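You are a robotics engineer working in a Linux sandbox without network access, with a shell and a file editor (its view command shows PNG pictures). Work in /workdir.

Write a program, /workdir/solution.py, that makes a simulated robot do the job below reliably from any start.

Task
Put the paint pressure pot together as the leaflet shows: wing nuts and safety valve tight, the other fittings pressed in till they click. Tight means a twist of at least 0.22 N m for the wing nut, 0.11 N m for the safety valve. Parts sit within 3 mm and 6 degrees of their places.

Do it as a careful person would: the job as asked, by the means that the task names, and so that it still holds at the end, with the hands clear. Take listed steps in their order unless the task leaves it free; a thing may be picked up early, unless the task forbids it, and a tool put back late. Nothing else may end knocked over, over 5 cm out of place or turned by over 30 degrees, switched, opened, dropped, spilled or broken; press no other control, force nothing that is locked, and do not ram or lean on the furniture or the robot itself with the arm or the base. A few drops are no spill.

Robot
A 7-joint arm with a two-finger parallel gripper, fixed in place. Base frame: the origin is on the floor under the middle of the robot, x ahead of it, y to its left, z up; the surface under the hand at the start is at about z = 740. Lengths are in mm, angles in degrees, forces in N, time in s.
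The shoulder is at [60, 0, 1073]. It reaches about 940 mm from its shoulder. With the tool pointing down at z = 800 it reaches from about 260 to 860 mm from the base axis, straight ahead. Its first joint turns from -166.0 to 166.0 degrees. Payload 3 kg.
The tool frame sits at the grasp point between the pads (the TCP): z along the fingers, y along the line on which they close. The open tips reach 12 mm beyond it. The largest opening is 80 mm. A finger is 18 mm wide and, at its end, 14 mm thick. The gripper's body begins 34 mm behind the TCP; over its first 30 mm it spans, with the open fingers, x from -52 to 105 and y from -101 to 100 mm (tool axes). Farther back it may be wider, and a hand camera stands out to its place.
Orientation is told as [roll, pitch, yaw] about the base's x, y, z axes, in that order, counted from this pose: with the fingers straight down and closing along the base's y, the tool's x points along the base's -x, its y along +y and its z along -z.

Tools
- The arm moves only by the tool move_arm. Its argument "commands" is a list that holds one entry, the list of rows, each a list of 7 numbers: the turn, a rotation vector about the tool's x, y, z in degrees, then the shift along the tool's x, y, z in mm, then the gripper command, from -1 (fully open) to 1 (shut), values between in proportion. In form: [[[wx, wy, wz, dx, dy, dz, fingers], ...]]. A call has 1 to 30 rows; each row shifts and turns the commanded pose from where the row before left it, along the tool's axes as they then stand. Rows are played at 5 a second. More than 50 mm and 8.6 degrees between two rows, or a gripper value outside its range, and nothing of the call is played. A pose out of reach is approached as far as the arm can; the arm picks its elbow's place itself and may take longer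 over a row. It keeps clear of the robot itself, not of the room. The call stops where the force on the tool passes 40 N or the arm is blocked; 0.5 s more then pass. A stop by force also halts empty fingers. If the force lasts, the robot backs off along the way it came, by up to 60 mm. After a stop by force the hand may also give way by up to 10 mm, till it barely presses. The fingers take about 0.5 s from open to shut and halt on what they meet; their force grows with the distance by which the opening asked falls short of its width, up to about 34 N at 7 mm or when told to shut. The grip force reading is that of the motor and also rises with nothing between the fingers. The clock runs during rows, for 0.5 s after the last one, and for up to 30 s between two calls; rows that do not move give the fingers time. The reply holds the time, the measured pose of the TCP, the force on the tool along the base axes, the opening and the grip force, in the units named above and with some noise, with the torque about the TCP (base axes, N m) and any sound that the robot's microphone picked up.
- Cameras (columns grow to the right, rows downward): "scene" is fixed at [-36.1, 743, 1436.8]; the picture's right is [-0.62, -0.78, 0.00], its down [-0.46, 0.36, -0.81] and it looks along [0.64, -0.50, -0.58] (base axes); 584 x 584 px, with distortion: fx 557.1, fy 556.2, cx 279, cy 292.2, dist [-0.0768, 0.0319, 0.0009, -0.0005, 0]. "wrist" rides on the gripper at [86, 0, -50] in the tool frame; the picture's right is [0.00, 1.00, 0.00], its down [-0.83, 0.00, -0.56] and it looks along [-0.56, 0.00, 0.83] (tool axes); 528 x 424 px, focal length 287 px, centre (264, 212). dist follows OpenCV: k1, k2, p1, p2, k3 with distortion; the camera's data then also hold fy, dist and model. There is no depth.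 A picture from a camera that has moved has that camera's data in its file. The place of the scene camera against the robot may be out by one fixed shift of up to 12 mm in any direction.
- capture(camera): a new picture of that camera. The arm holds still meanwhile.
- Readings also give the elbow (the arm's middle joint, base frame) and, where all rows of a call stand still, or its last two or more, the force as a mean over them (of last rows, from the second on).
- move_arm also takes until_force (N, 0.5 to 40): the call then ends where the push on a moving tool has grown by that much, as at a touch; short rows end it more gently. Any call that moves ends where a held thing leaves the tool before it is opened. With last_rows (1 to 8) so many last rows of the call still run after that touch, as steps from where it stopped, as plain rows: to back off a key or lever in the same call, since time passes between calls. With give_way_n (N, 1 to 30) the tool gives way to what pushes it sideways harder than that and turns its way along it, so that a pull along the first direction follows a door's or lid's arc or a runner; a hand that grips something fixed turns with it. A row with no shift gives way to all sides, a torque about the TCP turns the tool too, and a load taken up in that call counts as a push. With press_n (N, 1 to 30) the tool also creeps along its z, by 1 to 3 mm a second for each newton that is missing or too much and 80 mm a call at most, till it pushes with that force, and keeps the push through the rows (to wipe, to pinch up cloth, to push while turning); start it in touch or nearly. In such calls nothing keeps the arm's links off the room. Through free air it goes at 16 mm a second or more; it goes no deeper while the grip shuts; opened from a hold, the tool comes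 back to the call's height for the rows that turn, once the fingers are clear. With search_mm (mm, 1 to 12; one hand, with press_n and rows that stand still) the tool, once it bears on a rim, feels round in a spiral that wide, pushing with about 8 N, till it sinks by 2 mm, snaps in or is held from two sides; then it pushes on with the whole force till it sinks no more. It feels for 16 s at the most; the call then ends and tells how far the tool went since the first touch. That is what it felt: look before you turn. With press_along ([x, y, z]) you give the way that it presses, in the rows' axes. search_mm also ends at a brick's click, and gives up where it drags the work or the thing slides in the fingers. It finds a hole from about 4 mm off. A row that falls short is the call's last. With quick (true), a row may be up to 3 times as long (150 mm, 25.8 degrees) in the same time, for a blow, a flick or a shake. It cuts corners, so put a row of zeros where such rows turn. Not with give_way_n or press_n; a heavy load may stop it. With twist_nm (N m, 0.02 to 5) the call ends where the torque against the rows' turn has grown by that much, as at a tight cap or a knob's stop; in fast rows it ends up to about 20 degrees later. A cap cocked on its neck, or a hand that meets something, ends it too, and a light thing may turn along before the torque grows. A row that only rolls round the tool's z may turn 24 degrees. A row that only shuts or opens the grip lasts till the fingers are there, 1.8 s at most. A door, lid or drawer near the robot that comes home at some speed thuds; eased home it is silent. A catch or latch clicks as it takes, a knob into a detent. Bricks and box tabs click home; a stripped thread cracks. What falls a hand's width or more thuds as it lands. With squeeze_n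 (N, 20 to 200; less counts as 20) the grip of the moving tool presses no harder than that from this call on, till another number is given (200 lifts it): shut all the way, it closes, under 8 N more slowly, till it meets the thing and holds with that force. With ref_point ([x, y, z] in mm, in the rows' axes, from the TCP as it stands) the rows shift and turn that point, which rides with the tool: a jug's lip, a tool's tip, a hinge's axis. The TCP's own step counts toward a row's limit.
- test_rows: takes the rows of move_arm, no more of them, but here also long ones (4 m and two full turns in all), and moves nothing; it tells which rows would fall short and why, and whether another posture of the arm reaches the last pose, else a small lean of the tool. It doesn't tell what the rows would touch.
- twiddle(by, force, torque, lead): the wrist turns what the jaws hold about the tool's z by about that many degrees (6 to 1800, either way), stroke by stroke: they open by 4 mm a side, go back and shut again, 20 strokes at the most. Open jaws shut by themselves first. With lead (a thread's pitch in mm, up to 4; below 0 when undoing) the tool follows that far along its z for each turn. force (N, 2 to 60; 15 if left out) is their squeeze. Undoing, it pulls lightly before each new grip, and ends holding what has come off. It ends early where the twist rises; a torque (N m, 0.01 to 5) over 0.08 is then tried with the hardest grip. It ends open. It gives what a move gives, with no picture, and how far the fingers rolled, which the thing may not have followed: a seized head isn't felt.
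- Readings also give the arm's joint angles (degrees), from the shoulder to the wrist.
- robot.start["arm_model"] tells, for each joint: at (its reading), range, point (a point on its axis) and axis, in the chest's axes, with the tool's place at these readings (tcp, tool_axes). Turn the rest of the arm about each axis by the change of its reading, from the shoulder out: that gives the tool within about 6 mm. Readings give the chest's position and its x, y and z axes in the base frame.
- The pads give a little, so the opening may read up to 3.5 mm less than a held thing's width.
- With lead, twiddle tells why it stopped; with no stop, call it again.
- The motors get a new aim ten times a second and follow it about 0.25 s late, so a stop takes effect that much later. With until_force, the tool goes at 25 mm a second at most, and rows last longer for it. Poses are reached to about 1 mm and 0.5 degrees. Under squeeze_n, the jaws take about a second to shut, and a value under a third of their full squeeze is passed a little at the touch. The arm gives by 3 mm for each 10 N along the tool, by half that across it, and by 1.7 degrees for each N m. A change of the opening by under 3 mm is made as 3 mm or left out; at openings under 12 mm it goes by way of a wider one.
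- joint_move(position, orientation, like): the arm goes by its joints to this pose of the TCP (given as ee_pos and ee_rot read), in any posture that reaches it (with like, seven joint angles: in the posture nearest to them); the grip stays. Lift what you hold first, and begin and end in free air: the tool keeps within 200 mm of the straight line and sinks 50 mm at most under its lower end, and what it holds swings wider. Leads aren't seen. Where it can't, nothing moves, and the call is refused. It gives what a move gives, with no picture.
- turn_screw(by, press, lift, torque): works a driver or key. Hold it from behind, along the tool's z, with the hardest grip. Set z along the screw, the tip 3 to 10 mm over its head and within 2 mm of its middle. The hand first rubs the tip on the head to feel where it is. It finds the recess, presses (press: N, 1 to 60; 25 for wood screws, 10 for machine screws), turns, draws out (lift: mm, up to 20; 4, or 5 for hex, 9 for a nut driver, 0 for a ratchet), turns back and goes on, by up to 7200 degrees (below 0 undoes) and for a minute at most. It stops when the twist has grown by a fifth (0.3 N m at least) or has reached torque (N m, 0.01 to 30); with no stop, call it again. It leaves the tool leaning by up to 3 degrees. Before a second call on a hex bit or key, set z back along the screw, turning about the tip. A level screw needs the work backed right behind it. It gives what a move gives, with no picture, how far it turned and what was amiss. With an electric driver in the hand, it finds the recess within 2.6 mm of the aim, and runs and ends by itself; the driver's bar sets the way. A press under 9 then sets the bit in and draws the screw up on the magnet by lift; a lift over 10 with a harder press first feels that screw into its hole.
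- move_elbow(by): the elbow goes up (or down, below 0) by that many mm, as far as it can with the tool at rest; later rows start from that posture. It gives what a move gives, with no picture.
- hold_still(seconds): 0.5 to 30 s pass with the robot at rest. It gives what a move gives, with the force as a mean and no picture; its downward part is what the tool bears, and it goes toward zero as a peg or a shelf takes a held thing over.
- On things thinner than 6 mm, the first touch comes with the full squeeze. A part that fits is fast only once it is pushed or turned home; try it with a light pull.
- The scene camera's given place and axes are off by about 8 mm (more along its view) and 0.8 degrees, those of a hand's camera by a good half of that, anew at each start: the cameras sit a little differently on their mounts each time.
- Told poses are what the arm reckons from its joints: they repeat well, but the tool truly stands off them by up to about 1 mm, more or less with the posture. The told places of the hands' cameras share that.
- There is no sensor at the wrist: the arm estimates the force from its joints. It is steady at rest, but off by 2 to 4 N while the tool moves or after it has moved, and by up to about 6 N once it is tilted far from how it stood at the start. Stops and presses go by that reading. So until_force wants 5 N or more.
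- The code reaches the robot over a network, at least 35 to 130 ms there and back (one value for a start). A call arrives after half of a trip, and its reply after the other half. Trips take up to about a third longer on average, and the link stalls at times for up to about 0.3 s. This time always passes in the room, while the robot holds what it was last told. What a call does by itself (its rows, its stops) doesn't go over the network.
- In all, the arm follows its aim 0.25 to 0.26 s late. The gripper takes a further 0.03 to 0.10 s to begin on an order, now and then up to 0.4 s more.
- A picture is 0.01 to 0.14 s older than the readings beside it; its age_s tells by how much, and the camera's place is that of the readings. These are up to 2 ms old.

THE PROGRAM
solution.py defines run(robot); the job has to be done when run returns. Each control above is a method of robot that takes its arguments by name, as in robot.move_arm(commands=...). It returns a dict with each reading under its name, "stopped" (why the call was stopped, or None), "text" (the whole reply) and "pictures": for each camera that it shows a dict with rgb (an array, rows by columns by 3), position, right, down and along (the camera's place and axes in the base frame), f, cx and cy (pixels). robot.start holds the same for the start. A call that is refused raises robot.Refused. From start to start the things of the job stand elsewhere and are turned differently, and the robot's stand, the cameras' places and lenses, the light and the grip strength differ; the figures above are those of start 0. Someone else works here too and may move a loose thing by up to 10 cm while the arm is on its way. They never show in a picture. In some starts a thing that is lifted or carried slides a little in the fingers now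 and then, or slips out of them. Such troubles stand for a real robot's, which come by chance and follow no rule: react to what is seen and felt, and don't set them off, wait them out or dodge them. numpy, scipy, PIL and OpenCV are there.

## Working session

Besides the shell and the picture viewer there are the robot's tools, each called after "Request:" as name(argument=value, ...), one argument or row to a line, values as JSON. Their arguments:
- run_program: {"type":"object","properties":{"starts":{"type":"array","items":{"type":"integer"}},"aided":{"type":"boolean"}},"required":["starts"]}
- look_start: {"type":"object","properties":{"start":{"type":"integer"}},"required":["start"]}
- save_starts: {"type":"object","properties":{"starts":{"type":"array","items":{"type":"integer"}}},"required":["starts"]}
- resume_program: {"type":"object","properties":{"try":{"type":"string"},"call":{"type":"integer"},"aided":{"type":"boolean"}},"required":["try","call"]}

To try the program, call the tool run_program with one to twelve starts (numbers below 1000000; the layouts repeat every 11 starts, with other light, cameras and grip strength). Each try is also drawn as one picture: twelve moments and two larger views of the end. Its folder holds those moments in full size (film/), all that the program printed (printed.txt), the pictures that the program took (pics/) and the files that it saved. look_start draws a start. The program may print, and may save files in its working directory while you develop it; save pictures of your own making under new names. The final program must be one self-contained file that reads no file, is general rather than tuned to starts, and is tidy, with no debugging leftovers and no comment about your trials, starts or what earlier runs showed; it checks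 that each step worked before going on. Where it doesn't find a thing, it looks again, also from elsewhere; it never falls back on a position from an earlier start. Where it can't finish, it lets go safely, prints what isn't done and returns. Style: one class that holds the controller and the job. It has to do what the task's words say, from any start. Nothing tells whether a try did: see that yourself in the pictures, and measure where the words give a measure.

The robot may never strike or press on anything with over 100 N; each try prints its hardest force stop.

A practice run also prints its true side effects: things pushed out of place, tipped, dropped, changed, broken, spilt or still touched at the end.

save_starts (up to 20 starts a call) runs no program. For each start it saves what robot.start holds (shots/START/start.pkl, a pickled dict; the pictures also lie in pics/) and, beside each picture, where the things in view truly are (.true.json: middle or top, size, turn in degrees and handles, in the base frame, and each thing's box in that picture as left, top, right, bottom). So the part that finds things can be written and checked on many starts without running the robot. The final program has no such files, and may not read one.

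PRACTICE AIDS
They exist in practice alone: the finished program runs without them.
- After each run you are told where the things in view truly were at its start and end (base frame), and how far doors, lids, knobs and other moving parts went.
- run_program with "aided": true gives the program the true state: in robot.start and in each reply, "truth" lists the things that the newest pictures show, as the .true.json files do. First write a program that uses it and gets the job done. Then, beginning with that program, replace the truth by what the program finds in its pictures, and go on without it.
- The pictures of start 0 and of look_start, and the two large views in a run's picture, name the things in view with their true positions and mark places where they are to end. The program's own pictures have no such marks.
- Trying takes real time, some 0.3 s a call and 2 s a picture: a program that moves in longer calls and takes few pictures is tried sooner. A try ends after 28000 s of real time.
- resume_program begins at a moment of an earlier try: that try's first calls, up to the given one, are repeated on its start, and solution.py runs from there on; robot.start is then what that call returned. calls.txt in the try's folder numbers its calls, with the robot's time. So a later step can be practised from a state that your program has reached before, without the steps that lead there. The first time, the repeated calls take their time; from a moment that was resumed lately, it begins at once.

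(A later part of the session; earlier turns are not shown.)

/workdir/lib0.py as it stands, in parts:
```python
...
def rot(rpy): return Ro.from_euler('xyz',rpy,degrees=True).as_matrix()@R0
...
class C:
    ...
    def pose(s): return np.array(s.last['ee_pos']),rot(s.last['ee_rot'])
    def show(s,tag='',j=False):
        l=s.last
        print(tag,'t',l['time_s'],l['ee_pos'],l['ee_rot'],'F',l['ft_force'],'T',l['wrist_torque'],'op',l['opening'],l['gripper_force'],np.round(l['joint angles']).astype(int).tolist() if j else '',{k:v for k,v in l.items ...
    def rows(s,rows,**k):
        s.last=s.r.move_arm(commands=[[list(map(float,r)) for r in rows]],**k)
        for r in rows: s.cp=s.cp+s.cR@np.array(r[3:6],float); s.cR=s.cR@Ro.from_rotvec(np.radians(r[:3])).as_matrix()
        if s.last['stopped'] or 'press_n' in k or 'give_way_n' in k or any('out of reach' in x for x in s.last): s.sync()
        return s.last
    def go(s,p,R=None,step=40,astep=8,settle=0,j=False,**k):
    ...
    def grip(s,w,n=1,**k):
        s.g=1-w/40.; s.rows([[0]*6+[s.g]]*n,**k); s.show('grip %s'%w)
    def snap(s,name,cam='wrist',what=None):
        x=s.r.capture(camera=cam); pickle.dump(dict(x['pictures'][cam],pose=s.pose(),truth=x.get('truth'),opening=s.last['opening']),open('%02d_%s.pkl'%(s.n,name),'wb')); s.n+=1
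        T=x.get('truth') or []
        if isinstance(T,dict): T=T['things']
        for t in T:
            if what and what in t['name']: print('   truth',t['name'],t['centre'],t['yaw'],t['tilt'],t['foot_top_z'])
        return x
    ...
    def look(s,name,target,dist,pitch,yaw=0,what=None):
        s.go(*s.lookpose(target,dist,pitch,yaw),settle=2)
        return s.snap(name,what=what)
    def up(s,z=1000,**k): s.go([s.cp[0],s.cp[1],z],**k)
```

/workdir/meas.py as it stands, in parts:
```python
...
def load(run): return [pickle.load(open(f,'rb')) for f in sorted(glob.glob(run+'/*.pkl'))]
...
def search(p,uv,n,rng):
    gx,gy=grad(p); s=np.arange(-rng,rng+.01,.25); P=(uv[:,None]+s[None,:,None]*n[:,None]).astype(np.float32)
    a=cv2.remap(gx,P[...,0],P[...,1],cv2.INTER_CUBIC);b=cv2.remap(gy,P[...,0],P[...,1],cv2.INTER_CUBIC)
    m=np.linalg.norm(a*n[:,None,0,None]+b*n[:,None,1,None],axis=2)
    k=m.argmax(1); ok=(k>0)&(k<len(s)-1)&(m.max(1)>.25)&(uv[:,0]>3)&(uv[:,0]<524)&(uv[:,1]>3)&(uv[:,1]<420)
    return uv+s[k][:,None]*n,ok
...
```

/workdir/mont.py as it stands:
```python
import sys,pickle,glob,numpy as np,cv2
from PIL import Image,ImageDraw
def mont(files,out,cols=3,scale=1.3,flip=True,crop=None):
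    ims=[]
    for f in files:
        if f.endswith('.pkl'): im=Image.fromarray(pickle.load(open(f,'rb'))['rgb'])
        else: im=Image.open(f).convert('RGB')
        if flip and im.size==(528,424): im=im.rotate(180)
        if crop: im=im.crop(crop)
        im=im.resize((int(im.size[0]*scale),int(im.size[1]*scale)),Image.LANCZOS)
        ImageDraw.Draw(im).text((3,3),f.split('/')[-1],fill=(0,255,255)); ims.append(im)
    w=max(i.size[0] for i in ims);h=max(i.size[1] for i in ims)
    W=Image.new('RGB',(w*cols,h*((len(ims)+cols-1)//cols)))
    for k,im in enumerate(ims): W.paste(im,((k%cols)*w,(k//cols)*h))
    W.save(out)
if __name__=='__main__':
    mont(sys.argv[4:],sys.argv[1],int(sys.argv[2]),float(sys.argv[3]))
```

View /workdir/pics/a.png

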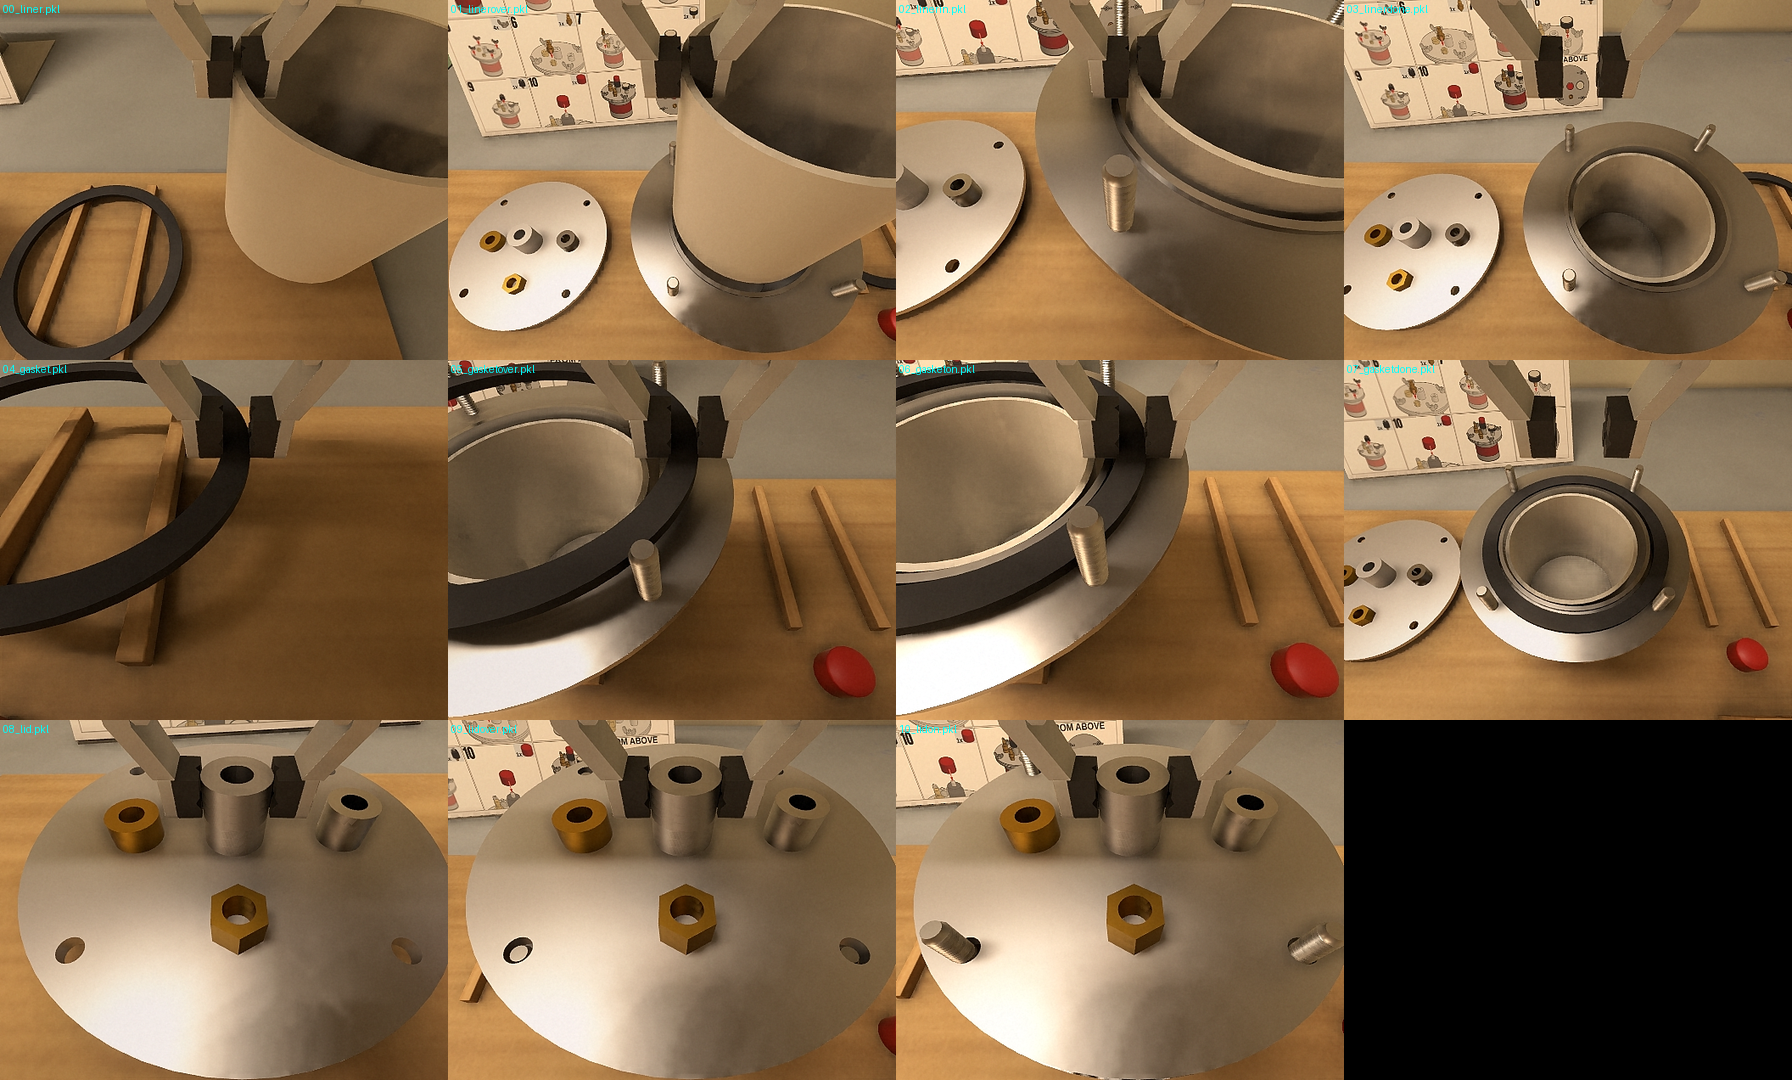

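```bash
cd /workdir
cat > kin.py <<'EOF'
import numpy as np,pickle
from scipy.spatial.transform import Rotation as Ro
from scipy.optimize import least_squares
from lib0 import rot
m=pickle.load(open('/workdir/shots/0/start.pkl','rb'))['arm_model']
at=np.array(m['at']);pt=np.array(m['point']);ax=np.array(m['axis']);ax/=np.linalg.norm(ax,axis=1)[:,None];rg=np.array(m['range'])
def fk(q):
    R=np.eye(3);t=np.array([0,0,1073.]);P=[]
    for i in range(7):
        P.append(R@pt[i]+t)
        r=Ro.from_rotvec(ax[i]*np.radians(q[i]-at[i])).as_matrix(); t=t+R@(pt[i]-r@pt[i]); R=R@r
    return R@m['tcp']+t,R@np.array(m['tool_axes']).T,P
def ik(p,R,q0,w=.02):
    def f(q):
        a,B,_=fk(q); return np.r_[a-p,Ro.from_matrix(B@R.T).as_rotvec()*300,w*(q-q0)*[1,1,3,1,1,1,.2]]
    r=least_squares(f,np.clip(q0,rg[:,0]+1,rg[:,1]-1),bounds=(rg[:,0],rg[:,1])); return r.x,np.linalg.norm(r.fun[:6])
def level(beta,up):
    z=np.array([np.cos(np.radians(beta)),np.sin(np.radians(beta)),0]);x=np.array([0,0,1.*up]);return np.array([x,np.cross(z,x),z]).T
if __name__=='__main__':
  for X,Y,A in ((656,95,0),(706,145,0),(756,45,0),(806,95,0),(361,496,45),(432,567,45)):
    for b in (0,-22,-45,-70,-90):
        be=b+A; h=np.array([np.cos(np.radians(be)),np.sin(np.radians(be))]); p=np.r_[np.array([X,Y])-82*h,910]
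        q=np.array([A+15,10,0,110,0,60,0.]); q,e=ik(p+[0,0,50],rot([0,0,A]),q)
        R1=rot([0,0,be]); R2=level(be,-1); q,e=ik(p+[0,0,50],R1,q); w=Ro.from_matrix(R1.T@R2).as_rotvec()
        for s in np.linspace(0,1,7): q,e=ik(p+[0,0,50*(1-s)],R1@Ro.from_rotvec(w*s).as_matrix(),q)
        print(X,Y,b,q.round(0),round(e,1),'elbow',fk(q)[2][3].round(0))
EOF
python3 kin.py
```

```text
656 95 0 [ -72.   54.   81.  154. -164.   78.  119.] 86.2 elbow [ 221. -225. 1247.]
656 95 -22 [ -53.   67.   73.  149. -164.  112.  119.] 37.4 elbow [ 304. -191. 1175.]
656 95 -45 [111.  91. -74. 133. -15.  24. 119.] 0.0 elbow [  23.  323. 1044.]
656 95 -70 [ 92.  77. -66. 106. -21.  64. 119.] 0.0 elbow [ 126.  318. 1111.]
656 95 -90 [ 69.  75. -54.  75. -24.  95. 119.] 0.0 elbow [ 235.  274. 1106.]
706 145 0 [ -58.   56.   75.  143. -164.   79.  119.] 73.9 elbow [ 275. -189. 1230.]
706 145 -22 [ -42.   69.   70.  137. -164.  110.  119.] 25.9 elbow [ 339. -146. 1160.]
706 145 -45 [102.  89. -74. 119. -19.  31. 119.] 0.0 elbow [  70.  326. 1058.]
706 145 -70 [ 80.  76. -60.  86. -27.  74. 119.] 0.0 elbow [ 186.  299. 1109.]
706 145 -90 [ 50.  93. -55.  26. -22. 116. 109.] 3.2 elbow [ 314.  195. 1012.]
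756 45 0 [ 86.  99. -69. 132.  30. -33.  77.] 100.2 elbow [159. 301. 995.]
756 45 -22 [ -54.   64.   70.  134. -164.   95.  119.] 41.1 elbow [ 297. -193. 1188.]
756 45 -45 [ 92.  96. -77. 121. -16.  17. 119.] 0.0 elbow [ 130.  315. 1023.]
756 45 -70 [ 74.  79. -64.  91. -27.  62. 119.] 0.0 elbow [ 221.  283. 1101.]
756 45 -90 [ 41.  80. -33.  42. -46. 105. 117.] 0.0 elbow [ 333.  178. 1057.]
806 95 0 [ -53.   56.   68.  125. -164.   63.  119.] 81.5 elbow [ 288. -179. 1223.]
806 95 -22 [ -42.   66.   66.  122. -164.   93.  119.] 28.9 elbow [ 335. -147. 1169.]
806 95 -45 [ 85.  92. -77. 105. -21.  26. 119.] 0.0 elbow [ 170.  306. 1043.]
806 95 -70 [ 58.  76. -50.  66. -39.  77. 119.] 0.0 elbow [ 284.  237. 1095.]
806 95 -90 [ 45.  98. -80.  27.  -1. 102. 103.] 46.2 elbow [ 337.  162. 1013.]
361 496 0 [ -21.   56.   81.  158. -164.   88.  119.] 75.8 elbow [ 342.  -21. 1237.]
361 496 -22 [151.  87. -53. 132.  96. -31.  16.] 0.0 elbow [-187.  212. 1042.]
361 496 -45 [162.  87. -73. 133. -15.  31. 119.] 0.0 elbow [-215.  175. 1063.]
361 496 -70 [141.  76. -65. 105. -20.  69. 119.] 0.0 elbow [-138.  256. 1116.]
361 496 -90 [120.  76. -55.  75. -20.  99. 118.] 0.0 elbow [ -38.  310. 1101.]
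432 567 0 [ -12.   56.   74.  140. -164.   77.  119.] 75.2 elbow [ 346.   21. 1230.]
432 567 -22 [   3.   68.   70.  135. -164.  107.  119.] 26.2 elbow [ 360.   93. 1163.]
432 567 -45 [144.  89. -75. 117. -19.  30. 119.] 0.0 elbow [-150.  249. 1055.]
432 567 -70 [121.  76. -59.  83. -28.  74. 119.] 0.0 elbow [ -44.  308. 1107.]
432 567 -90 [ 95.  95. -66.  27. -13. 113. 107.] 10.9 elbow [ 108.  317. 1011.]
```

```bash
cd /workdir; cat > solution.py <<'EOF'
import sys; sys.path.insert(0,'/workdir')
from lib0 import *
def run(robot):
    c=C(robot,1); X,Yy=705.3,144.5
    c.grip(40,2); c.up(1000)
    c.go([540,455,1000],Y(0)); c.g=1-60/40
    c.look('n1',[507,455,760],110,0,what='wing'); c.look('n1b',[507,455,760],110,-25,what='xx')
    # pinch: tips are 4+2 mm toward the wings from the box middle
    c.go([506.3-6,454.6,800],Y(-2)); c.up(770,step=10); c.up(765,step=2,settle=2); c.snap('open'); c.grip(0,2); c.snap('shut'); c.up(800,step=8,settle=1); c.snap('lifted',what='wing')
    c.go([520,360,830],Y(0)); c.go([520,360,800],rot([0,40,0]),settle=1,j=True); c.snap('tilted',what='wing')
    c.up(768,step=1.5,until_force=5); c.snap('touch',what='wing')
    p=c.cp.copy()
    for a in (10,20,30,40):
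        t0=np.radians(20.5); t=np.radians(20.5-a)
        c.go(p+[17.2*(np.sin(t0)-np.sin(t))*1,0,17.2*(np.cos(t)-np.cos(t0))-1.5],step=1.5,settle=1); c.snap('arc',what='wing')
    c.grip(60,3); c.snap('rel',what='wing'); c.up(850)
EOF
```

```text
(no output)
```

Request:
resume_program(
  try="runs/007_start0",
  call=41,
  aided=true,
)

```text
start 0: the program ran to its end; ended at 90 s after 31 calls; force stops 0; side effects: none; picture: runs/008_start0/film.png
truly, at the start (base frame, mm): pot liner middle [776.0, -227.0, 813.0], turned 46.0 degrees; lid gasket middle [746.0, -55.0, 766.0], turned -90.0 degrees; pot lid middle [721.0, 385.0, 782.0], turned -90.0 degrees; wing nut middle [496.0, 532.0, 760.0], turned -108.0 degrees; wing nut middle [507.0, 453.0, 760.0], turned -92.0 degrees; wing nut middle [572.0, 449.0, 760.0], turned 73.0 degrees; wing nut middle [483.0, 608.0, 748.0], turned 17.0 degrees; pickup tube middle [556.0, -25.0, 837.0], turned -90.0 degrees; air regulator middle [556.0, -90.0, 789.0], turned -90.0 degrees; regulator knob middle [635.0, -45.0, 763.0], turned 84.0 degrees; pressure gauge middle [493.0, -212.0, 773.0], turned -177.0 degrees; safety valve middle [556.0, -225.0, 785.0], turned -90.0 degrees; pressure pot middle [706.0, 145.0, 831.0], turned -90.0 degrees
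truly, at the end (base frame, mm): pot lid middle [707.0, 144.0, 905.0], turned -90.0 degrees; wing nut middle [497.0, 535.0, 760.0], turned -108.0 degrees; wing nut middle [540.0, 359.0, 763.0], turned -73.0 degrees; wing nut middle [573.0, 451.0, 760.0], turned 73.0 degrees; wing nut middle [483.0, 608.0, 748.0], turned 17.0 degrees; pickup tube middle [556.0, -25.0, 837.0], turned -90.0 degrees; air regulator middle [556.0, -90.0, 789.0], turned -90.0 degrees; regulator knob middle [635.0, -45.0, 763.0], turned 84.0 degrees; pressure gauge middle [493.0, -212.0, 773.0], turned -177.0 degrees; safety valve middle [556.0, -225.0, 785.0], turned -90.0 degrees; pressure pot middle [706.0, 145.0, 831.0], turned -90.0 degrees; paint pot board middle [671.0, 145.0, 776.0], turned -90.0 degrees
.2] F [-0.1, 0.8, 0.9] T [0.06, -0.13, 0.33] op 39.3 34.3  {'stopped in row 20': "the force on the tool changed by as much as was asked; the commanded pose now lies on the row's line, as far along as the tool got"}
   truth wing nut [497.0, 535.0, 760.0] -108.0 90 [746.0, 774.0]
   truth wing nut [523.0, 360.0, 765.0] -79.0 50 [747.0, 783.0]
   truth wing nut [573.0, 451.0, 760.0] 73.0 90 [746.0, 774.0]
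   truth wing nut [483.0, 608.0, 748.0] 17.0 90 [740.0, 757.0]
go [521.8 359.9 773.5] -> t 83.2 [521.2, 359.7, 774.0] [-0.2, 39.9, 0.2] F [-1.9, 0.9, 3.0] T [-0.03, -0.2, 0.14] op 39.3 33.3  
   truth wing nut [497.0, 535.0, 760.0] -108.0 90 [746.0, 774.0]
   truth wing nut [525.0, 360.0, 765.0] -79.0 49 [747.0, 783.0]
   truth wing nut [573.0, 451.0, 760.0] 73.0 90 [746.0, 774.0]
   truth wing nut [483.0, 608.0, 748.0] 17.0 90 [740.0, 757.0]
go [524.8 359.9 773.8] -> t 84.5 [524.6, 359.5, 774.3] [-0.2, 39.9, 0.1] F [-2.5, -0.4, 4.6] T [-0.1, -0.17, 0.02] op 39.3 33.7  
   truth wing nut [497.0, 535.0, 760.0] -108.0 90 [746.0, 774.0]
   truth wing nut [528.0, 359.0, 765.0] -78.0 47 [747.0, 783.0]
   truth wing nut [573.0, 451.0, 760.0] 73.0 90 [746.0, 774.0]
   truth wing nut [483.0, 608.0, 748.0] 17.0 90 [740.0, 757.0]
go [527.8 359.9 773.6] -> t 85.8 [527.6, 359.8, 774.4] [0.0, 39.9, 0.2] F [-2.0, 1.0, 4.5] T [-0.03, -0.11, 0.03] op 39.2 33.3  
   truth wing nut [497.0, 535.0, 760.0] -108.0 90 [746.0, 774.0]
   truth wing nut [531.0, 360.0, 765.0] -77.0 39 [747.0, 784.0]
   truth wing nut [573.0, 451.0, 760.0] 73.0 90 [746.0, 774.0]
   truth wing nut [483.0, 608.0, 748.0] 17.0 90 [740.0, 757.0]
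go [530.7 359.9 772.8] -> t 87.0 [530.7, 360.7, 774.7] [0.0, 39.9, 0.3] F [-2.5, 1.2, 5.9] T [-0.05, -0.11, 0.08] op 39.1 33.1  
   truth wing nut [497.0, 535.0, 760.0] -108.0 90 [746.0, 774.0]
   truth wing nut [533.0, 360.0, 765.0] -76.0 30 [747.0, 783.0]
   truth wing nut [573.0, 451.0, 760.0] 73.0 90 [746.0, 774.0]
   truth wing nut [483.0, 608.0, 748.0] 17.0 90 [740.0, 757.0]
grip 60 t 89.0 [530.8, 360.7, 774.8] [-0.1, 39.8, 0.2] F [-0.4, 0.7, 0.0] T [-0.1, -0.14, 0.1] op 60.1 0.0  
   truth wing nut [497.0, 535.0, 760.0] -108.0 90 [746.0, 774.0]
   truth wing nut [540.0, 359.0, 763.0] -73.0 0 [752.0, 774.0]
   truth wing nut [573.0, 451.0, 760.0] 73.0 90 [746.0, 774.0]
   truth wing nut [483.0, 608.0, 748.0] 17.0 90 [740.0, 757.0]
go [530.7 359.9 850. ] -> t 90.0 [531.2, 359.2, 849.5] [-0.1, 39.7, 0.1] F [0.2, 0.9, -0.5] T [-0.03, -0.15, -0.02] op 60.1 0.0
```

```bash
cd /workdir; R=runs/008_start0; grep -v truth $R/printed.txt | sed -n 6,12p | cut -c1-200; python3 - <<'EOF'
import glob
from mont import mont
mont(sorted(glob.glob('runs/008_start0/*.pkl')),'pics/a.png',4,1.4,crop=(120,20,420,270))
EOF
```

```text
go [500.3 454.6 800. ] -> t 68.1 [498.9, 454.0, 799.1] [0.0, -0.1, -1.9] F [0.6, -0.9, -2.1] T [0.19, 0.06, -0.04] op 59.8 0.0  
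go [500.3 454.6 770. ] -> t 69.3 [499.4, 454.2, 769.9] [0.1, -0.1, -1.9] F [0.3, -1.3, -0.6] T [0.03, 0.22, 0.02] op 59.8 0.0  
go [500.3 454.6 765. ] -> t 70.9 [499.4, 453.8, 764.7] [0.1, -0.1, -1.9] F [0.5, -1.8, -0.9] T [0.33, 0.18, 0.05] op 59.8 0.1  
grip 0 t 72.2 [499.4, 453.8, 764.7] [0.1, -0.1, -1.9] F [0.6, -1.9, -0.7] T [0.37, 0.15, 0.03] op 39.3 34.2  
go [500.3 454.6 800. ] -> t 74.0 [499.4, 453.8, 799.3] [0.1, -0.1, -1.9] F [-0.6, -1.3, -0.7] T [0.26, -0.02, -0.22] op 39.3 33.8  
go [520. 360. 830.] -> t 75.3 [518.0, 359.9, 828.8] [-0.1, 0.1, 0.3] F [0.4, -0.4, -1.0] T [0.11, 0.27, 0.06] op 39.3 34.3  
go [520. 360. 800.] -> t 77.1 [518.7, 359.8, 800.1] [-0.1, 39.9, 0.2] F [1.5, 0.5, -0.4] T [0.09, -0.13, 0.18] op 39.3 33.5 [18, 50, 18, 87, 7, 79, 30] 
```

View /workdir/pics/a.png

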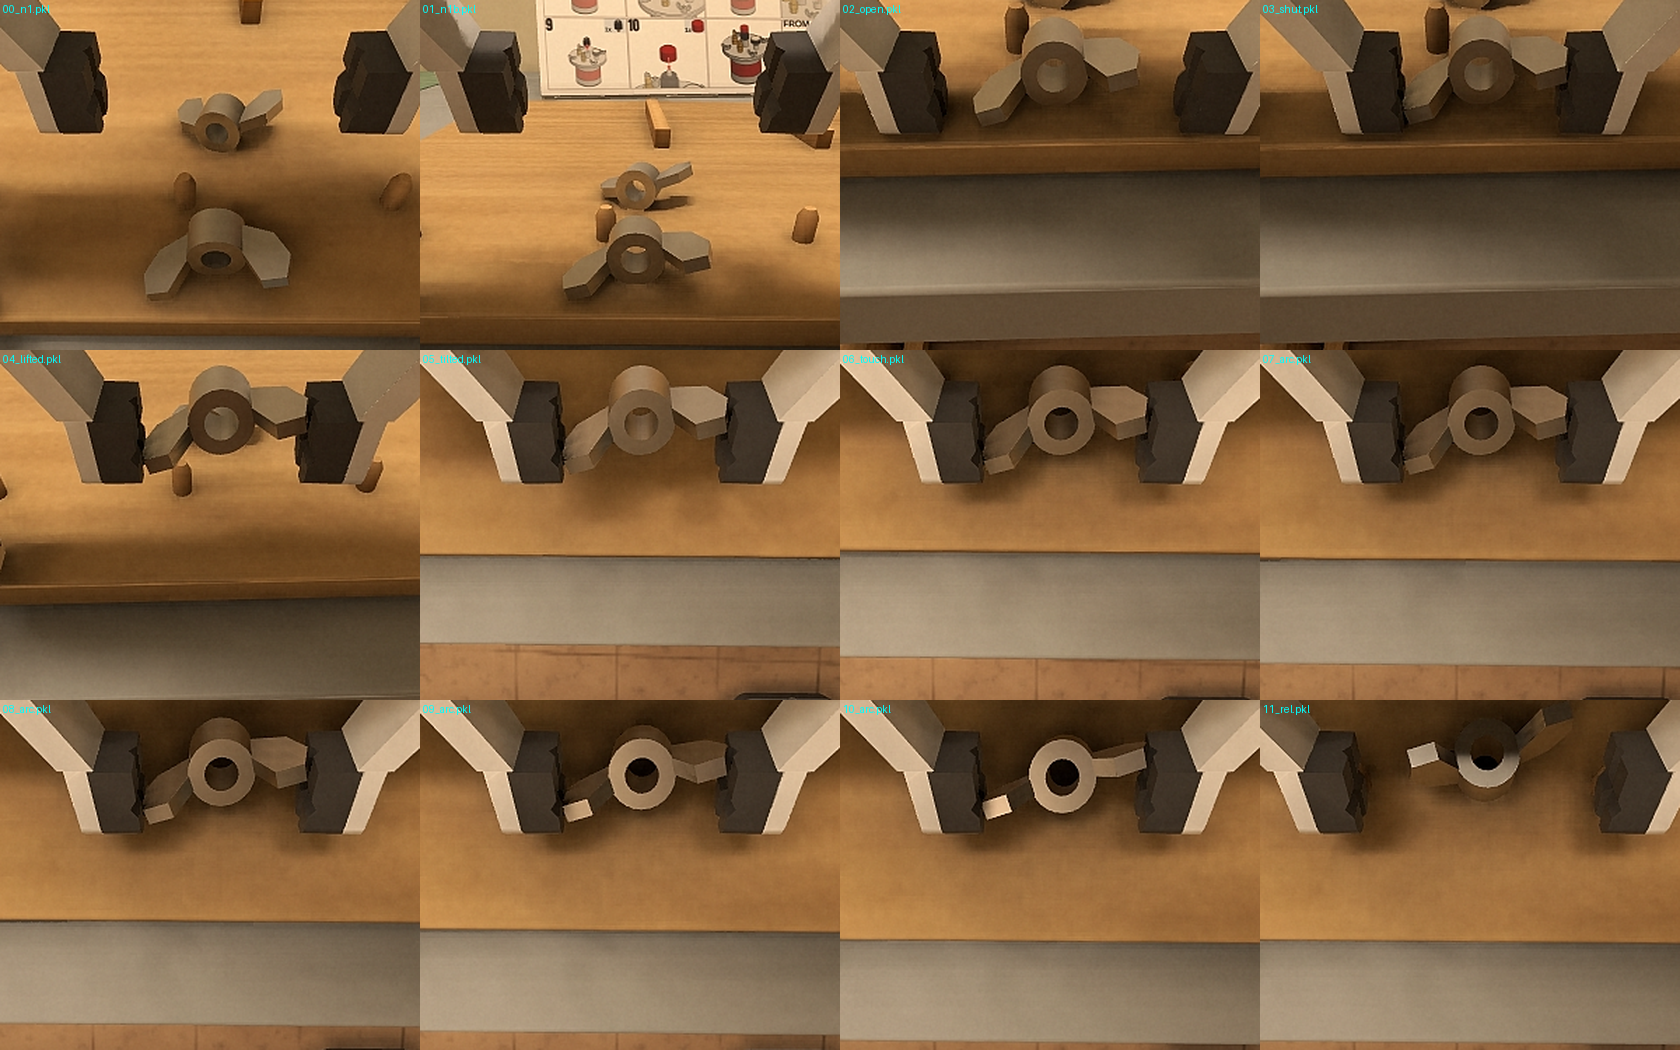

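```bash
cd /workdir
tail -2 runs/008_start0/calls.txt
cat > solution.py <<'EOF'
import sys; sys.path.insert(0,'/workdir')
from lib0 import *
def run(robot):
    c=C(robot,1-36/40); X,Yy=705.3,144.5
    c.go([539.3,358.6,830],Y(-73),j=True); c.up(780); c.up(765.5,step=3,settle=1); c.snap('open'); c.grip(0,2); c.up(800,step=10,settle=1); c.snap('held')
    c.up(960); S=[X-58.7,Yy+58.7]
    c.go(S+[960],Y(60),j=True);c.go(S+[960],Y(170),j=True); c.up(928,step=5,settle=2); c.snap('over')
    c.rows([[0]*6+[1]]*6,press_n=5,search_mm=3); c.show('press'); c.snap('on')
    for k in range(5):
        c.rows([[0,0,15,0,0,0,1]]*4,press_n=5,twist_nm=.25); c.show('turn')
        if c.last['stopped']: break
    c.snap('turned')
    x=c.snap('s','scene')
    print([t for t in x['truth'] if 'wing' in t['name'] and t['centre'][2]>850])
EOF
```

```text
71 89.0 s capture
72 90.0 s move_arm
```

Request:
resume_program(
  try="runs/008_start0",
  call=72,
  aided=true,
)

```text
start 0: the program ran to its end; ended at 124 s after 21 calls; force stops 1, the hardest at 42 N; side effects: pp nut1 is still touched; picture: runs/009_start0/film.png
truly, at the start (base frame, mm): pot liner middle [776.0, -227.0, 813.0], turned 46.0 degrees; lid gasket middle [746.0, -55.0, 766.0], turned -90.0 degrees; pot lid middle [721.0, 385.0, 782.0], turned -90.0 degrees; wing nut middle [496.0, 532.0, 760.0], turned -108.0 degrees; wing nut middle [507.0, 453.0, 760.0], turned -92.0 degrees; wing nut middle [572.0, 449.0, 760.0], turned 73.0 degrees; wing nut middle [483.0, 608.0, 748.0], turned 17.0 degrees; pickup tube middle [556.0, -25.0, 837.0], turned -90.0 degrees; air regulator middle [556.0, -90.0, 789.0], turned -90.0 degrees; regulator knob middle [635.0, -45.0, 763.0], turned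 84.0 degrees; pressure gauge middle [493.0, -212.0, 773.0], turned -177.0 degrees; safety valve middle [556.0, -225.0, 785.0], turned -90.0 degrees; pressure pot middle [706.0, 145.0, 831.0], turned -90.0 degrees
truly, at the end (base frame, mm): pot lid middle [703.0, 147.0, 906.0], turned -91.0 degrees; wing nut middle [497.0, 535.0, 760.0], turned -108.0 degrees; wing nut middle [645.0, 208.0, 910.0], turned -114.0 degrees; wing nut middle [573.0, 451.0, 760.0], turned 73.0 degrees; wing nut middle [483.0, 608.0, 748.0], turned 17.0 degrees; pickup tube middle [556.0, -25.0, 837.0], turned -90.0 degrees; air regulator middle [556.0, -90.0, 789.0], turned -90.0 degrees; regulator knob middle [635.0, -45.0, 763.0], turned 84.0 degrees; pressure gauge middle [493.0, -212.0, 773.0], turned -177.0 degrees; safety valve middle [556.0, -225.0, 785.0], turned -90.0 degrees; pressure pot middle [703.0, 146.0, 832.0], turned -91.0 degrees; paint pot board middle [671.0, 145.0, 776.0], turned -90.0 degrees; leaflet middle [1054.0, 362.0, 873.0], turned -83.0 degrees
go [539.3 358.6 830. ] -> t 92.8 [539.0, 358.0, 830.1] [-0.2, 0.0, -73.0] F [0.2, -2.5, -1.1] T [0.2, 0.14, -0.01] op 36.1 0.0 [41, 29, -4, 116, 3, 34, 108] 
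go [539.3 358.6 780. ] -> t 93.8 [539.1, 358.7, 780.1] [-0.3, 0.1, -73.1] F [-0.7, -0.2, 0.8] T [0.02, -0.05, 0.05] op 36.1 0.1  
go [539.3 358.6 765.5] -> t 95.6 [538.8, 358.5, 765.9] [-0.3, 0.1, -73.1] F [0.4, -1.7, 0.2] T [0.26, 0.0, 0.07] op 36.1 0.0  
grip 0 t 96.9 [538.7, 358.4, 765.8] [-0.3, 0.1, -73.1] F [0.5, -1.4, -0.1] T [0.24, 0.03, 0.01] op 16.1 34.2  
go [539.3 358.6 800. ] -> t 98.5 [538.6, 358.6, 800.2] [-0.3, 0.1, -73.0] F [0.2, -1.4, -1.7] T [0.31, 0.11, -0.17] op 16.1 34.0  
go [539.3 358.6 960. ] -> t 100.2 [539.6, 358.3, 960.1] [-0.4, 0.1, -73.0] F [-0.4, -1.4, -1.4] T [0.13, 0.15, -0.16] op 16.1 33.8  
go [646.6 203.2 960. ] -> t 104.2 [646.3, 202.7, 959.2] [0.3, 0.3, 59.5] F [-0.8, -1.5, -1.5] T [0.09, 0.0, -0.03] op 16.1 34.1 [14, 20, 6, 109, -2, 52, -39] 
go [646.6 203.2 960. ] -> t 107.6 [647.2, 203.0, 958.9] [0.0, -0.4, 169.7] F [-0.5, -1.0, -0.2] T [0.09, 0.0, 0.04] op 16.1 34.1 [-1, 21, 22, 109, -9, 52, -144] 
go [646.6 203.2 928. ] -> t 110.0 [646.0, 202.8, 926.9] [0.0, -0.4, 170.1] F [-0.7, -1.8, -0.1] T [0.3, -0.09, 0.19] op 16.1 34.3  
press t 116.1 [646.9, 204.0, 914.4] [0.0, -0.4, 170.0] F [1.2, -0.2, -0.9] T [0.02, 0.15, 0.22] op 16.1 33.9  {'the tool went since the first touch': [0.1, 0.2, 0.0], 'stopped in row 6': 'it sank and bears again, or is held from two sides; the commanded pose is now the measured one'}
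turn t 117.6 [647.1, 204.2, 914.1] [0.3, -0.3, 110.0] F [-2.2, -1.7, 4.8] T [0.28, 0.08, 0.01] op 16.1 34.6  
turn t 119.0 [647.3, 204.2, 913.9] [0.3, 0.1, 49.7] F [-2.6, -2.0, 4.7] T [0.0, 0.02, 0.2] op 16.1 34.2  
turn t 120.4 [647.5, 203.8, 913.4] [0.0, 0.5, -10.0] F [-2.1, -1.8, 3.5] T [0.07, 0.0, -0.04] op 16.1 33.9  
turn t 122.2 [647.4, 203.5, 913.2] [-0.3, 0.3, -70.1] F [-2.6, -1.1, 6.3] T [0.09, 0.18, -0.04] op 16.1 34.0  
turn t 123.7 [645.2, 208.3, 910.4] [-1.1, 0.4, -117.9] F [5.7, -10.8, 2.7] T [-0.06, -0.07, -0.05] op 16.2 34.0  {'stopped in row 4': 'the force on the tool passed its limit at 42 N (the readings are from after the stop); the commanded pose is now the measured one'}
[{'name': 'wing nut', 'centre': [645.0, 208.0, 910.0], 'size': [42.0, 17.0, 22.0], 'yaw': -114.0, 'tilt': 1, 'foot_top_z': [898.0, 921.0]}]
```

```bash
cd /workdir; tail -5 runs/009_start0/calls.txt; cat > solution.py <<'EOF'
import sys; sys.path.insert(0,'/workdir')
from lib0 import *
def run(robot):
    c=C(robot,1); S=[647.2,203.6]; yaw=-70
    def nut():
        x=c.snap('s'); print('   ',[t for t in x['truth'] if 'wing' in t['name'] and t['centre'][2]>850])
    for k in range(16):
        z=c.pose()[0][2]
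        c.grip(50,2)
        c.go(S+[z],Y(20),astep=23); c.go(S+[z],Y(110),astep=23,settle=1)
        if k%3==0: nut()
        c.grip(0,1)
        c.rows([[0,0,15,0,0,0,1]]*12,press_n=4,twist_nm=.3); c.show('turn')
        if c.last['stopped']: break
    nut()
    for k in range(4):
        c.rows([[0,0,3,0,0,0,1]]+[[0]*6+[1]]*2); c.show('more')
    nut()
EOF
```

```text
89 120.4 s move_arm
90 122.2 s move_arm
91 123.7 s move_arm
92 123.8 s capture
93 123.9 s capture
```

Request:
resume_program(
  try="runs/009_start0",
  call=90,
  aided=true,
)

```text
start 0: the program ran to its end; ended at 135 s after 12 calls; force stops 0; side effects: pp nut1 is still touched; picture: runs/010_start0/film.png
truly, at the start (base frame, mm): pot liner middle [776.0, -227.0, 813.0], turned 46.0 degrees; lid gasket middle [746.0, -55.0, 766.0], turned -90.0 degrees; pot lid middle [721.0, 385.0, 782.0], turned -90.0 degrees; wing nut middle [496.0, 532.0, 760.0], turned -108.0 degrees; wing nut middle [507.0, 453.0, 760.0], turned -92.0 degrees; wing nut middle [572.0, 449.0, 760.0], turned 73.0 degrees; wing nut middle [483.0, 608.0, 748.0], turned 17.0 degrees; pickup tube middle [556.0, -25.0, 837.0], turned -90.0 degrees; air regulator middle [556.0, -90.0, 789.0], turned -90.0 degrees; regulator knob middle [635.0, -45.0, 763.0], turned 84.0 degrees; pressure gauge middle [493.0, -212.0, 773.0], turned -177.0 degrees; safety valve middle [556.0, -225.0, 785.0], turned -90.0 degrees; pressure pot middle [706.0, 145.0, 831.0], turned -90.0 degrees
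truly, at the end (base frame, mm): pot lid middle [706.0, 144.0, 905.0], turned -90.0 degrees; wing nut middle [497.0, 535.0, 760.0], turned -108.0 degrees; wing nut middle [647.0, 204.0, 910.0], turned -136.0 degrees; wing nut middle [573.0, 451.0, 760.0], turned 73.0 degrees; wing nut middle [483.0, 608.0, 748.0], turned 17.0 degrees; pickup tube middle [556.0, -25.0, 837.0], turned -90.0 degrees; air regulator middle [556.0, -90.0, 789.0], turned -90.0 degrees; regulator knob middle [635.0, -45.0, 763.0], turned 84.0 degrees; pressure gauge middle [493.0, -212.0, 773.0], turned -177.0 degrees; safety valve middle [556.0, -225.0, 785.0], turned -90.0 degrees; pressure pot middle [706.0, 145.0, 831.0], turned -90.0 degrees; paint pot board middle [671.0, 145.0, 776.0], turned -90.0 degrees; leaflet middle [1054.0, 362.0, 873.0], turned -83.0 degrees
grip 50 t 123.8 [647.3, 203.7, 913.2] [-0.3, 0.3, -70.0] F [0.3, -1.3, 0.3] T [0.12, 0.19, -0.06] op 50.1 0.0  
go [647.2 203.6 913.2] -> t 125.2 [646.7, 204.5, 910.1] [-0.1, 0.1, 20.7] F [0.3, -2.2, -0.8] T [0.19, 0.16, 0.04] op 50.1 0.0  
go [647.2 203.6 913.2] -> t 126.8 [646.4, 203.9, 910.6] [0.1, 0.2, 110.3] F [-0.4, -1.3, -0.3] T [0.03, 0.17, -0.15] op 50.1 0.0  
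    [{'name': 'wing nut', 'centre': [647.0, 204.0, 911.0], 'size': [42.0, 17.0, 22.0], 'yaw': -69.0, 'tilt': 0, 'foot_top_z': [900.0, 922.0]}]
grip 0 t 128.2 [646.9, 204.0, 910.3] [0.2, 0.2, 110.1] F [-0.5, -1.4, -0.6] T [0.11, 0.15, -0.15] op 16.2 34.6  
turn t 130.0 [646.9, 204.1, 910.1] [-0.2, 0.2, 54.8] F [-0.7, 0.4, -0.8] T [0.03, -0.13, -0.09] op 16.2 34.1  {'stopped in row 5': 'the torque grew by the amount asked; the commanded pose is now the measured one'}
    [{'name': 'wing nut', 'centre': [647.0, 204.0, 910.0], 'size': [42.0, 17.0, 22.0], 'yaw': -124.0, 'tilt': 0, 'foot_top_z': [899.0, 921.0]}]
more t 131.3 [646.9, 204.1, 910.1] [-0.1, 0.2, 52.0] F [-0.8, -1.2, -0.2] T [0.04, 0.04, 0.0] op 16.2 34.7  
more t 132.5 [646.9, 204.1, 910.1] [-0.1, 0.2, 49.0] F [-0.8, -1.4, -0.6] T [0.0, 0.0, -0.13] op 16.2 34.1  
more t 133.8 [647.0, 204.1, 910.1] [-0.1, 0.2, 45.9] F [-1.3, -1.0, -1.2] T [0.0, -0.11, -0.2] op 16.2 34.3  
more t 135.0 [647.0, 204.1, 910.1] [-0.1, 0.2, 42.8] F [-0.5, -0.7, -1.3] T [0.07, 0.17, -0.01] op 16.2 34.3  
    [{'name': 'wing nut', 'centre': [647.0, 204.0, 910.0], 'size': [42.0, 17.0, 22.0], 'yaw': -136.0, 'tilt': 0, 'foot_top_z': [899.0, 921.0]}]
```

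```bash
cd /workdir; tail -1 runs/010_start0/calls.txt; cat > solution.py <<'EOF'
import sys; sys.path.insert(0,'/workdir')
from lib0 import *
import lib0
def run(robot):
    c=C(robot,1); S=[646.9,204.1]
    def nut():
        x=c.r.capture(camera='wrist'); print('   ',[(t['yaw'],t['foot_top_z']) for t in x['truth'] if 'wing' in t['name'] and t['centre'][2]>850])
    show=c.show; c.show=lambda *a:0
    z=910; yaw=42.8; turned=307
    c.rows([[0,0,(yaw+70)/8,0,0,0,1]]*8)
    for k in range(16):
        c.grip(50,1)
        c.rows([[0,0,-20,0,0,0,c.g]]*9)
        c.grip(0,1)
        c.rows([[0,0,15,0,0,.05,1]]*12,twist_nm=.55); show('turn'); nut()
        if c.last['stopped']: break
    for k in range(12):
        c.rows([[0,0,4,0,0,0,1]]+[[0]*6+[1]]*2); show('more'); nut()
        if c.last['joint angles'][6]>110: break
    c.snap('end')
EOF
```

```text
102 135.1 s capture
```

Request:
resume_program(
  try="runs/010_start0",
  call=101,
  aided=true,
)

```text
start 0: the program ran to its end; ended at 240 s after 81 calls; force stops 5, the hardest at 40 N; side effects: pp nut1 is still touched; picture: runs/011_start0/film.png
truly, at the start (base frame, mm): pot liner middle [776.0, -227.0, 813.0], turned 46.0 degrees; lid gasket middle [746.0, -55.0, 766.0], turned -90.0 degrees; pot lid middle [721.0, 385.0, 782.0], turned -90.0 degrees; wing nut middle [496.0, 532.0, 760.0], turned -108.0 degrees; wing nut middle [507.0, 453.0, 760.0], turned -92.0 degrees; wing nut middle [572.0, 449.0, 760.0], turned 73.0 degrees; wing nut middle [483.0, 608.0, 748.0], turned 17.0 degrees; pickup tube middle [556.0, -25.0, 837.0], turned -90.0 degrees; air regulator middle [556.0, -90.0, 789.0], turned -90.0 degrees; regulator knob middle [635.0, -45.0, 763.0], turned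 84.0 degrees; pressure gauge middle [493.0, -212.0, 773.0], turned -177.0 degrees; safety valve middle [556.0, -225.0, 785.0], turned -90.0 degrees; pressure pot middle [706.0, 145.0, 831.0], turned -90.0 degrees
truly, at the end (base frame, mm): pot lid middle [705.0, 144.0, 906.0], turned -96.0 degrees; wing nut middle [497.0, 535.0, 760.0], turned -108.0 degrees; wing nut middle [652.0, 207.0, 904.0], turned 38.0 degrees; wing nut middle [573.0, 451.0, 760.0], turned 73.0 degrees; wing nut middle [483.0, 608.0, 748.0], turned 17.0 degrees; pickup tube middle [556.0, -25.0, 837.0], turned -90.0 degrees; air regulator middle [556.0, -90.0, 789.0], turned -90.0 degrees; regulator knob middle [635.0, -45.0, 763.0], turned 84.0 degrees; pressure gauge middle [493.0, -212.0, 773.0], turned -177.0 degrees; safety valve middle [556.0, -225.0, 785.0], turned -90.0 degrees; pressure pot middle [705.0, 143.0, 831.0], turned -95.0 degrees; paint pot board middle [671.0, 145.0, 776.0], turned -90.0 degrees; leaflet middle [1054.0, 362.0, 873.0], turned -83.0 degrees
16.2 34.2  
    [(113.0, [895.0, 917.0])]
turn t 193.7 [647.0, 203.8, 905.4] [0.0, 0.0, -70.0] F [2.2, -2.4, 1.8] T [0.15, 0.09, -0.12] op 16.2 34.2  
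    [(-64.0, [895.0, 917.0])]
turn t 201.5 [647.2, 203.7, 905.6] [0.0, 0.0, -70.2] F [-0.8, -0.5, 0.5] T [0.23, -0.16, -0.02] op 16.0 32.4  
    [(122.0, [894.0, 916.0])]
turn t 208.8 [646.7, 204.6, 905.3] [0.0, 0.0, -70.3] F [-5.2, 0.9, 1.2] T [0.04, -0.25, -0.06] op 15.3 33.7  
    [(-48.0, [893.0, 915.0])]
turn t 216.1 [647.0, 203.7, 905.4] [0.1, -0.2, -70.2] F [-1.8, -1.3, 4.1] T [0.08, 0.04, 0.01] op 15.3 34.5  
    [(135.0, [893.0, 915.0])]
turn t 224.1 [647.6, 205.0, 905.4] [-0.6, -0.2, 34.1] F [3.2, 1.8, -1.3] T [0.28, -0.02, 0.26] op 15.3 33.5  {'stopped in row 7': 'the torque grew by the amount asked; the commanded pose is now the measured one'}
    [(60.0, [893.0, 915.0])]
more t 225.3 [647.3, 204.8, 905.4] [-0.6, -0.3, 30.3] F [1.2, 1.2, -1.3] T [0.15, 0.03, 0.34] op 15.5 34.0  
    [(60.0, [893.0, 915.0])]
more t 226.6 [647.6, 204.9, 905.4] [-0.4, -0.2, 26.7] F [1.9, -0.4, 1.7] T [-0.08, 0.1, 0.53] op 16.0 34.7  
    [(60.0, [893.0, 915.0])]
more t 227.9 [648.0, 205.1, 905.4] [-0.3, -0.3, 23.6] F [7.3, -0.6, -4.7] T [0.39, 0.05, 1.17] op 16.7 33.6  
    [(60.0, [893.0, 915.0])]
more t 229.2 [647.8, 204.7, 905.4] [-0.4, -0.4, 20.4] F [4.8, 0.4, -1.3] T [0.11, 0.05, 1.51] op 18.1 34.0  
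    [(59.0, [893.0, 915.0])]
more t 230.6 [649.4, 204.7, 905.4] [-0.4, -0.6, 16.1] F [9.3, 0.9, -4.1] T [0.14, -0.12, 1.4] op 19.2 34.1  
    [(56.0, [893.0, 915.0])]
more t 231.9 [648.9, 204.9, 905.5] [-0.3, -0.6, 11.1] F [7.8, 1.0, -1.6] T [0.19, 0.09, 0.7] op 18.2 33.7  
    [(50.0, [893.0, 915.0])]
more t 233.2 [648.7, 204.5, 905.5] [-0.4, -0.7, 8.2] F [10.1, 1.2, -3.7] T [0.02, 0.21, 1.31] op 19.2 34.5  
    [(49.0, [893.0, 915.0])]
more t 234.5 [648.7, 204.9, 905.6] [-0.2, -0.7, 3.3] F [9.6, 1.8, -3.0] T [0.16, -0.04, 0.84] op 18.5 34.0  
    [(43.0, [893.0, 915.0])]
more t 235.8 [648.5, 204.7, 905.6] [0.1, -0.4, 0.3] F [8.1, 0.6, -2.2] T [0.15, 0.05, 1.39] op 19.7 34.3  
    [(42.0, [893.0, 915.0])]
more t 237.1 [648.2, 204.5, 905.6] [-0.2, -0.3, -2.9] F [5.3, -1.0, -0.8] T [0.29, 0.0, 1.79] op 21.1 33.9  
    [(42.0, [893.0, 915.0])]
more t 238.4 [648.0, 204.4, 905.5] [-0.1, -0.2, -6.3] F [4.6, -1.3, -0.9] T [0.41, 0.01, 2.01] op 23.0 33.5  
    [(41.0, [893.0, 915.0])]
more t 239.7 [648.6, 205.3, 905.4] [0.0, -0.3, -10.4] F [9.3, -0.9, -2.3] T [0.23, 0.25, 2.07] op 24.2 33.7  
    [(38.0, [893.0, 915.0])]
```

```bash
cd /workdir; head -22 runs/011_start0/printed.txt | cut -c1-230; grep -c . runs/011_start0/calls.txt; sed -n '100,185p' runs/011_start0/calls.txt | awk '{printf "%s:%s:%s ", $1,$2,substr($4,1,1)}'; python3 mont.py pics/a.png 4 0.8 runs/009_start0/0[0-4]*.pkl runs/010_start0/*.pkl runs/011_start0/*.pkl
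```

```text
turn t 145.5 [647.1, 203.8, 909.2] [-0.1, -0.3, -70.1] F [0.7, -0.4, -0.8] T [0.01, 0.23, -0.07] op 16.2 34.3  
    [(-69.0, [898.0, 920.0])]
turn t 153.5 [646.9, 203.8, 908.5] [-0.2, -0.3, -70.4] F [0.2, -1.2, 0.4] T [-0.06, 0.03, 0.01] op 16.2 34.4  
    [(111.0, [898.0, 920.0])]
turn t 161.0 [646.8, 204.2, 906.6] [-0.1, 0.0, -70.2] F [0.5, -0.3, -1.5] T [0.05, 0.03, 0.04] op 16.2 34.1  
    [(-69.0, [897.0, 919.0])]
turn t 169.0 [646.7, 204.2, 906.2] [-0.1, -0.2, -70.4] F [-0.6, 0.3, 2.8] T [0.07, 0.01, 0.05] op 16.2 33.5  
    [(111.0, [896.0, 918.0])]
turn t 178.6 [646.8, 204.3, 905.3] [0.0, 0.0, -69.8] F [-0.9, -0.6, 2.7] T [0.13, 0.1, 0.1] op 16.2 34.1  
    [(-68.0, [896.0, 918.0])]
turn t 185.9 [647.0, 203.6, 905.3] [0.0, 0.0, -69.7] F [2.7, -2.6, 3.4] T [0.1, 0.13, 0.05] op 16.2 34.2  
    [(113.0, [895.0, 917.0])]
turn t 193.7 [647.0, 203.8, 905.4] [0.0, 0.0, -70.0] F [2.2, -2.4, 1.8] T [0.15, 0.09, -0.12] op 16.2 34.2  
    [(-64.0, [895.0, 917.0])]
turn t 201.5 [647.2, 203.7, 905.6] [0.0, 0.0, -70.2] F [-0.8, -0.5, 0.5] T [0.23, -0.16, -0.02] op 16.0 32.4  
    [(122.0, [894.0, 916.0])]
turn t 208.8 [646.7, 204.6, 905.3] [0.0, 0.0, -70.3] F [-5.2, 0.9, 1.2] T [0.04, -0.25, -0.06] op 15.3 33.7  
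    [(-48.0, [893.0, 915.0])]
turn t 216.1 [647.0, 203.7, 905.4] [0.1, -0.2, -70.2] F [-1.8, -1.3, 4.1] T [0.08, 0.04, 0.01] op 15.3 34.5  
    [(135.0, [893.0, 915.0])]
turn t 224.1 [647.6, 205.0, 905.4] [-0.6, -0.2, 34.1] F [3.2, 1.8, -1.3] T [0.28, -0.02, 0.26] op 15.3 33.5  {'stopped in row 7': 'the torque grew by the amount asked; the commanded pose is now the measured one'}
    [(60.0, [893.0, 915.0])]
182
100:133.8:m 101:135.0:m 102:137.2:m 103:138.2:m 104:140.6:m 105:142.5:m 106:145.5:m 107:145.6:c 108:146.6:m 109:149.0:m 110:150.5:m 111:153.5:m 112:153.6:c 113:154.6:m 114:157.0:m 115:158.0:m 116:161.0:m 117:161.1:c 118:162.1:m 119:164.5:m 120:166.0:m 121:169.0:m 122:169.1:c 123:170.1:m 124:172.4:m 125:174.0:m 126:178.6:m 127:178.7:c 128:179.5:m 129:181.9:m 130:182.9:m 131:185.9:m 132:186.0:c 133:187.0:m 134:189.4:m 135:190.7:m 136:193.7:m 137:193.8:c 138:194.6:m 139:197.0:m 140:198.5:m 141:201.5:m 142:201.6:c 143:202.4:m 144:204.8:m 145:205.8:m 146:208.8:m 147:208.9:c 148:209.9:m 149:212.3:m 150:213.1:m 151:216.1:m 152:216.2:c 153:218.0:m 154:220.4:m 155:221.4:m 156:224.1:m 157:224.2:c 158:225.3:m 159:225.4:c 160:226.6:m 161:226.7:c 162:227.9:m 163:228.0:c 164:229.2:m 165:229.4:c 166:230.6:m 167:230.7:c 168:231.9:m 169:232.0:c 170:233.2:m 171:233.3:c 172:234.5:m 173:234.6:c 174:235.8:m 175:235.9:c 176:237.1:m 177:237.2:c 178:238.4:m 179:238.5:c 180:239.7:m 181:239.7:c 182:239.8:c 
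```

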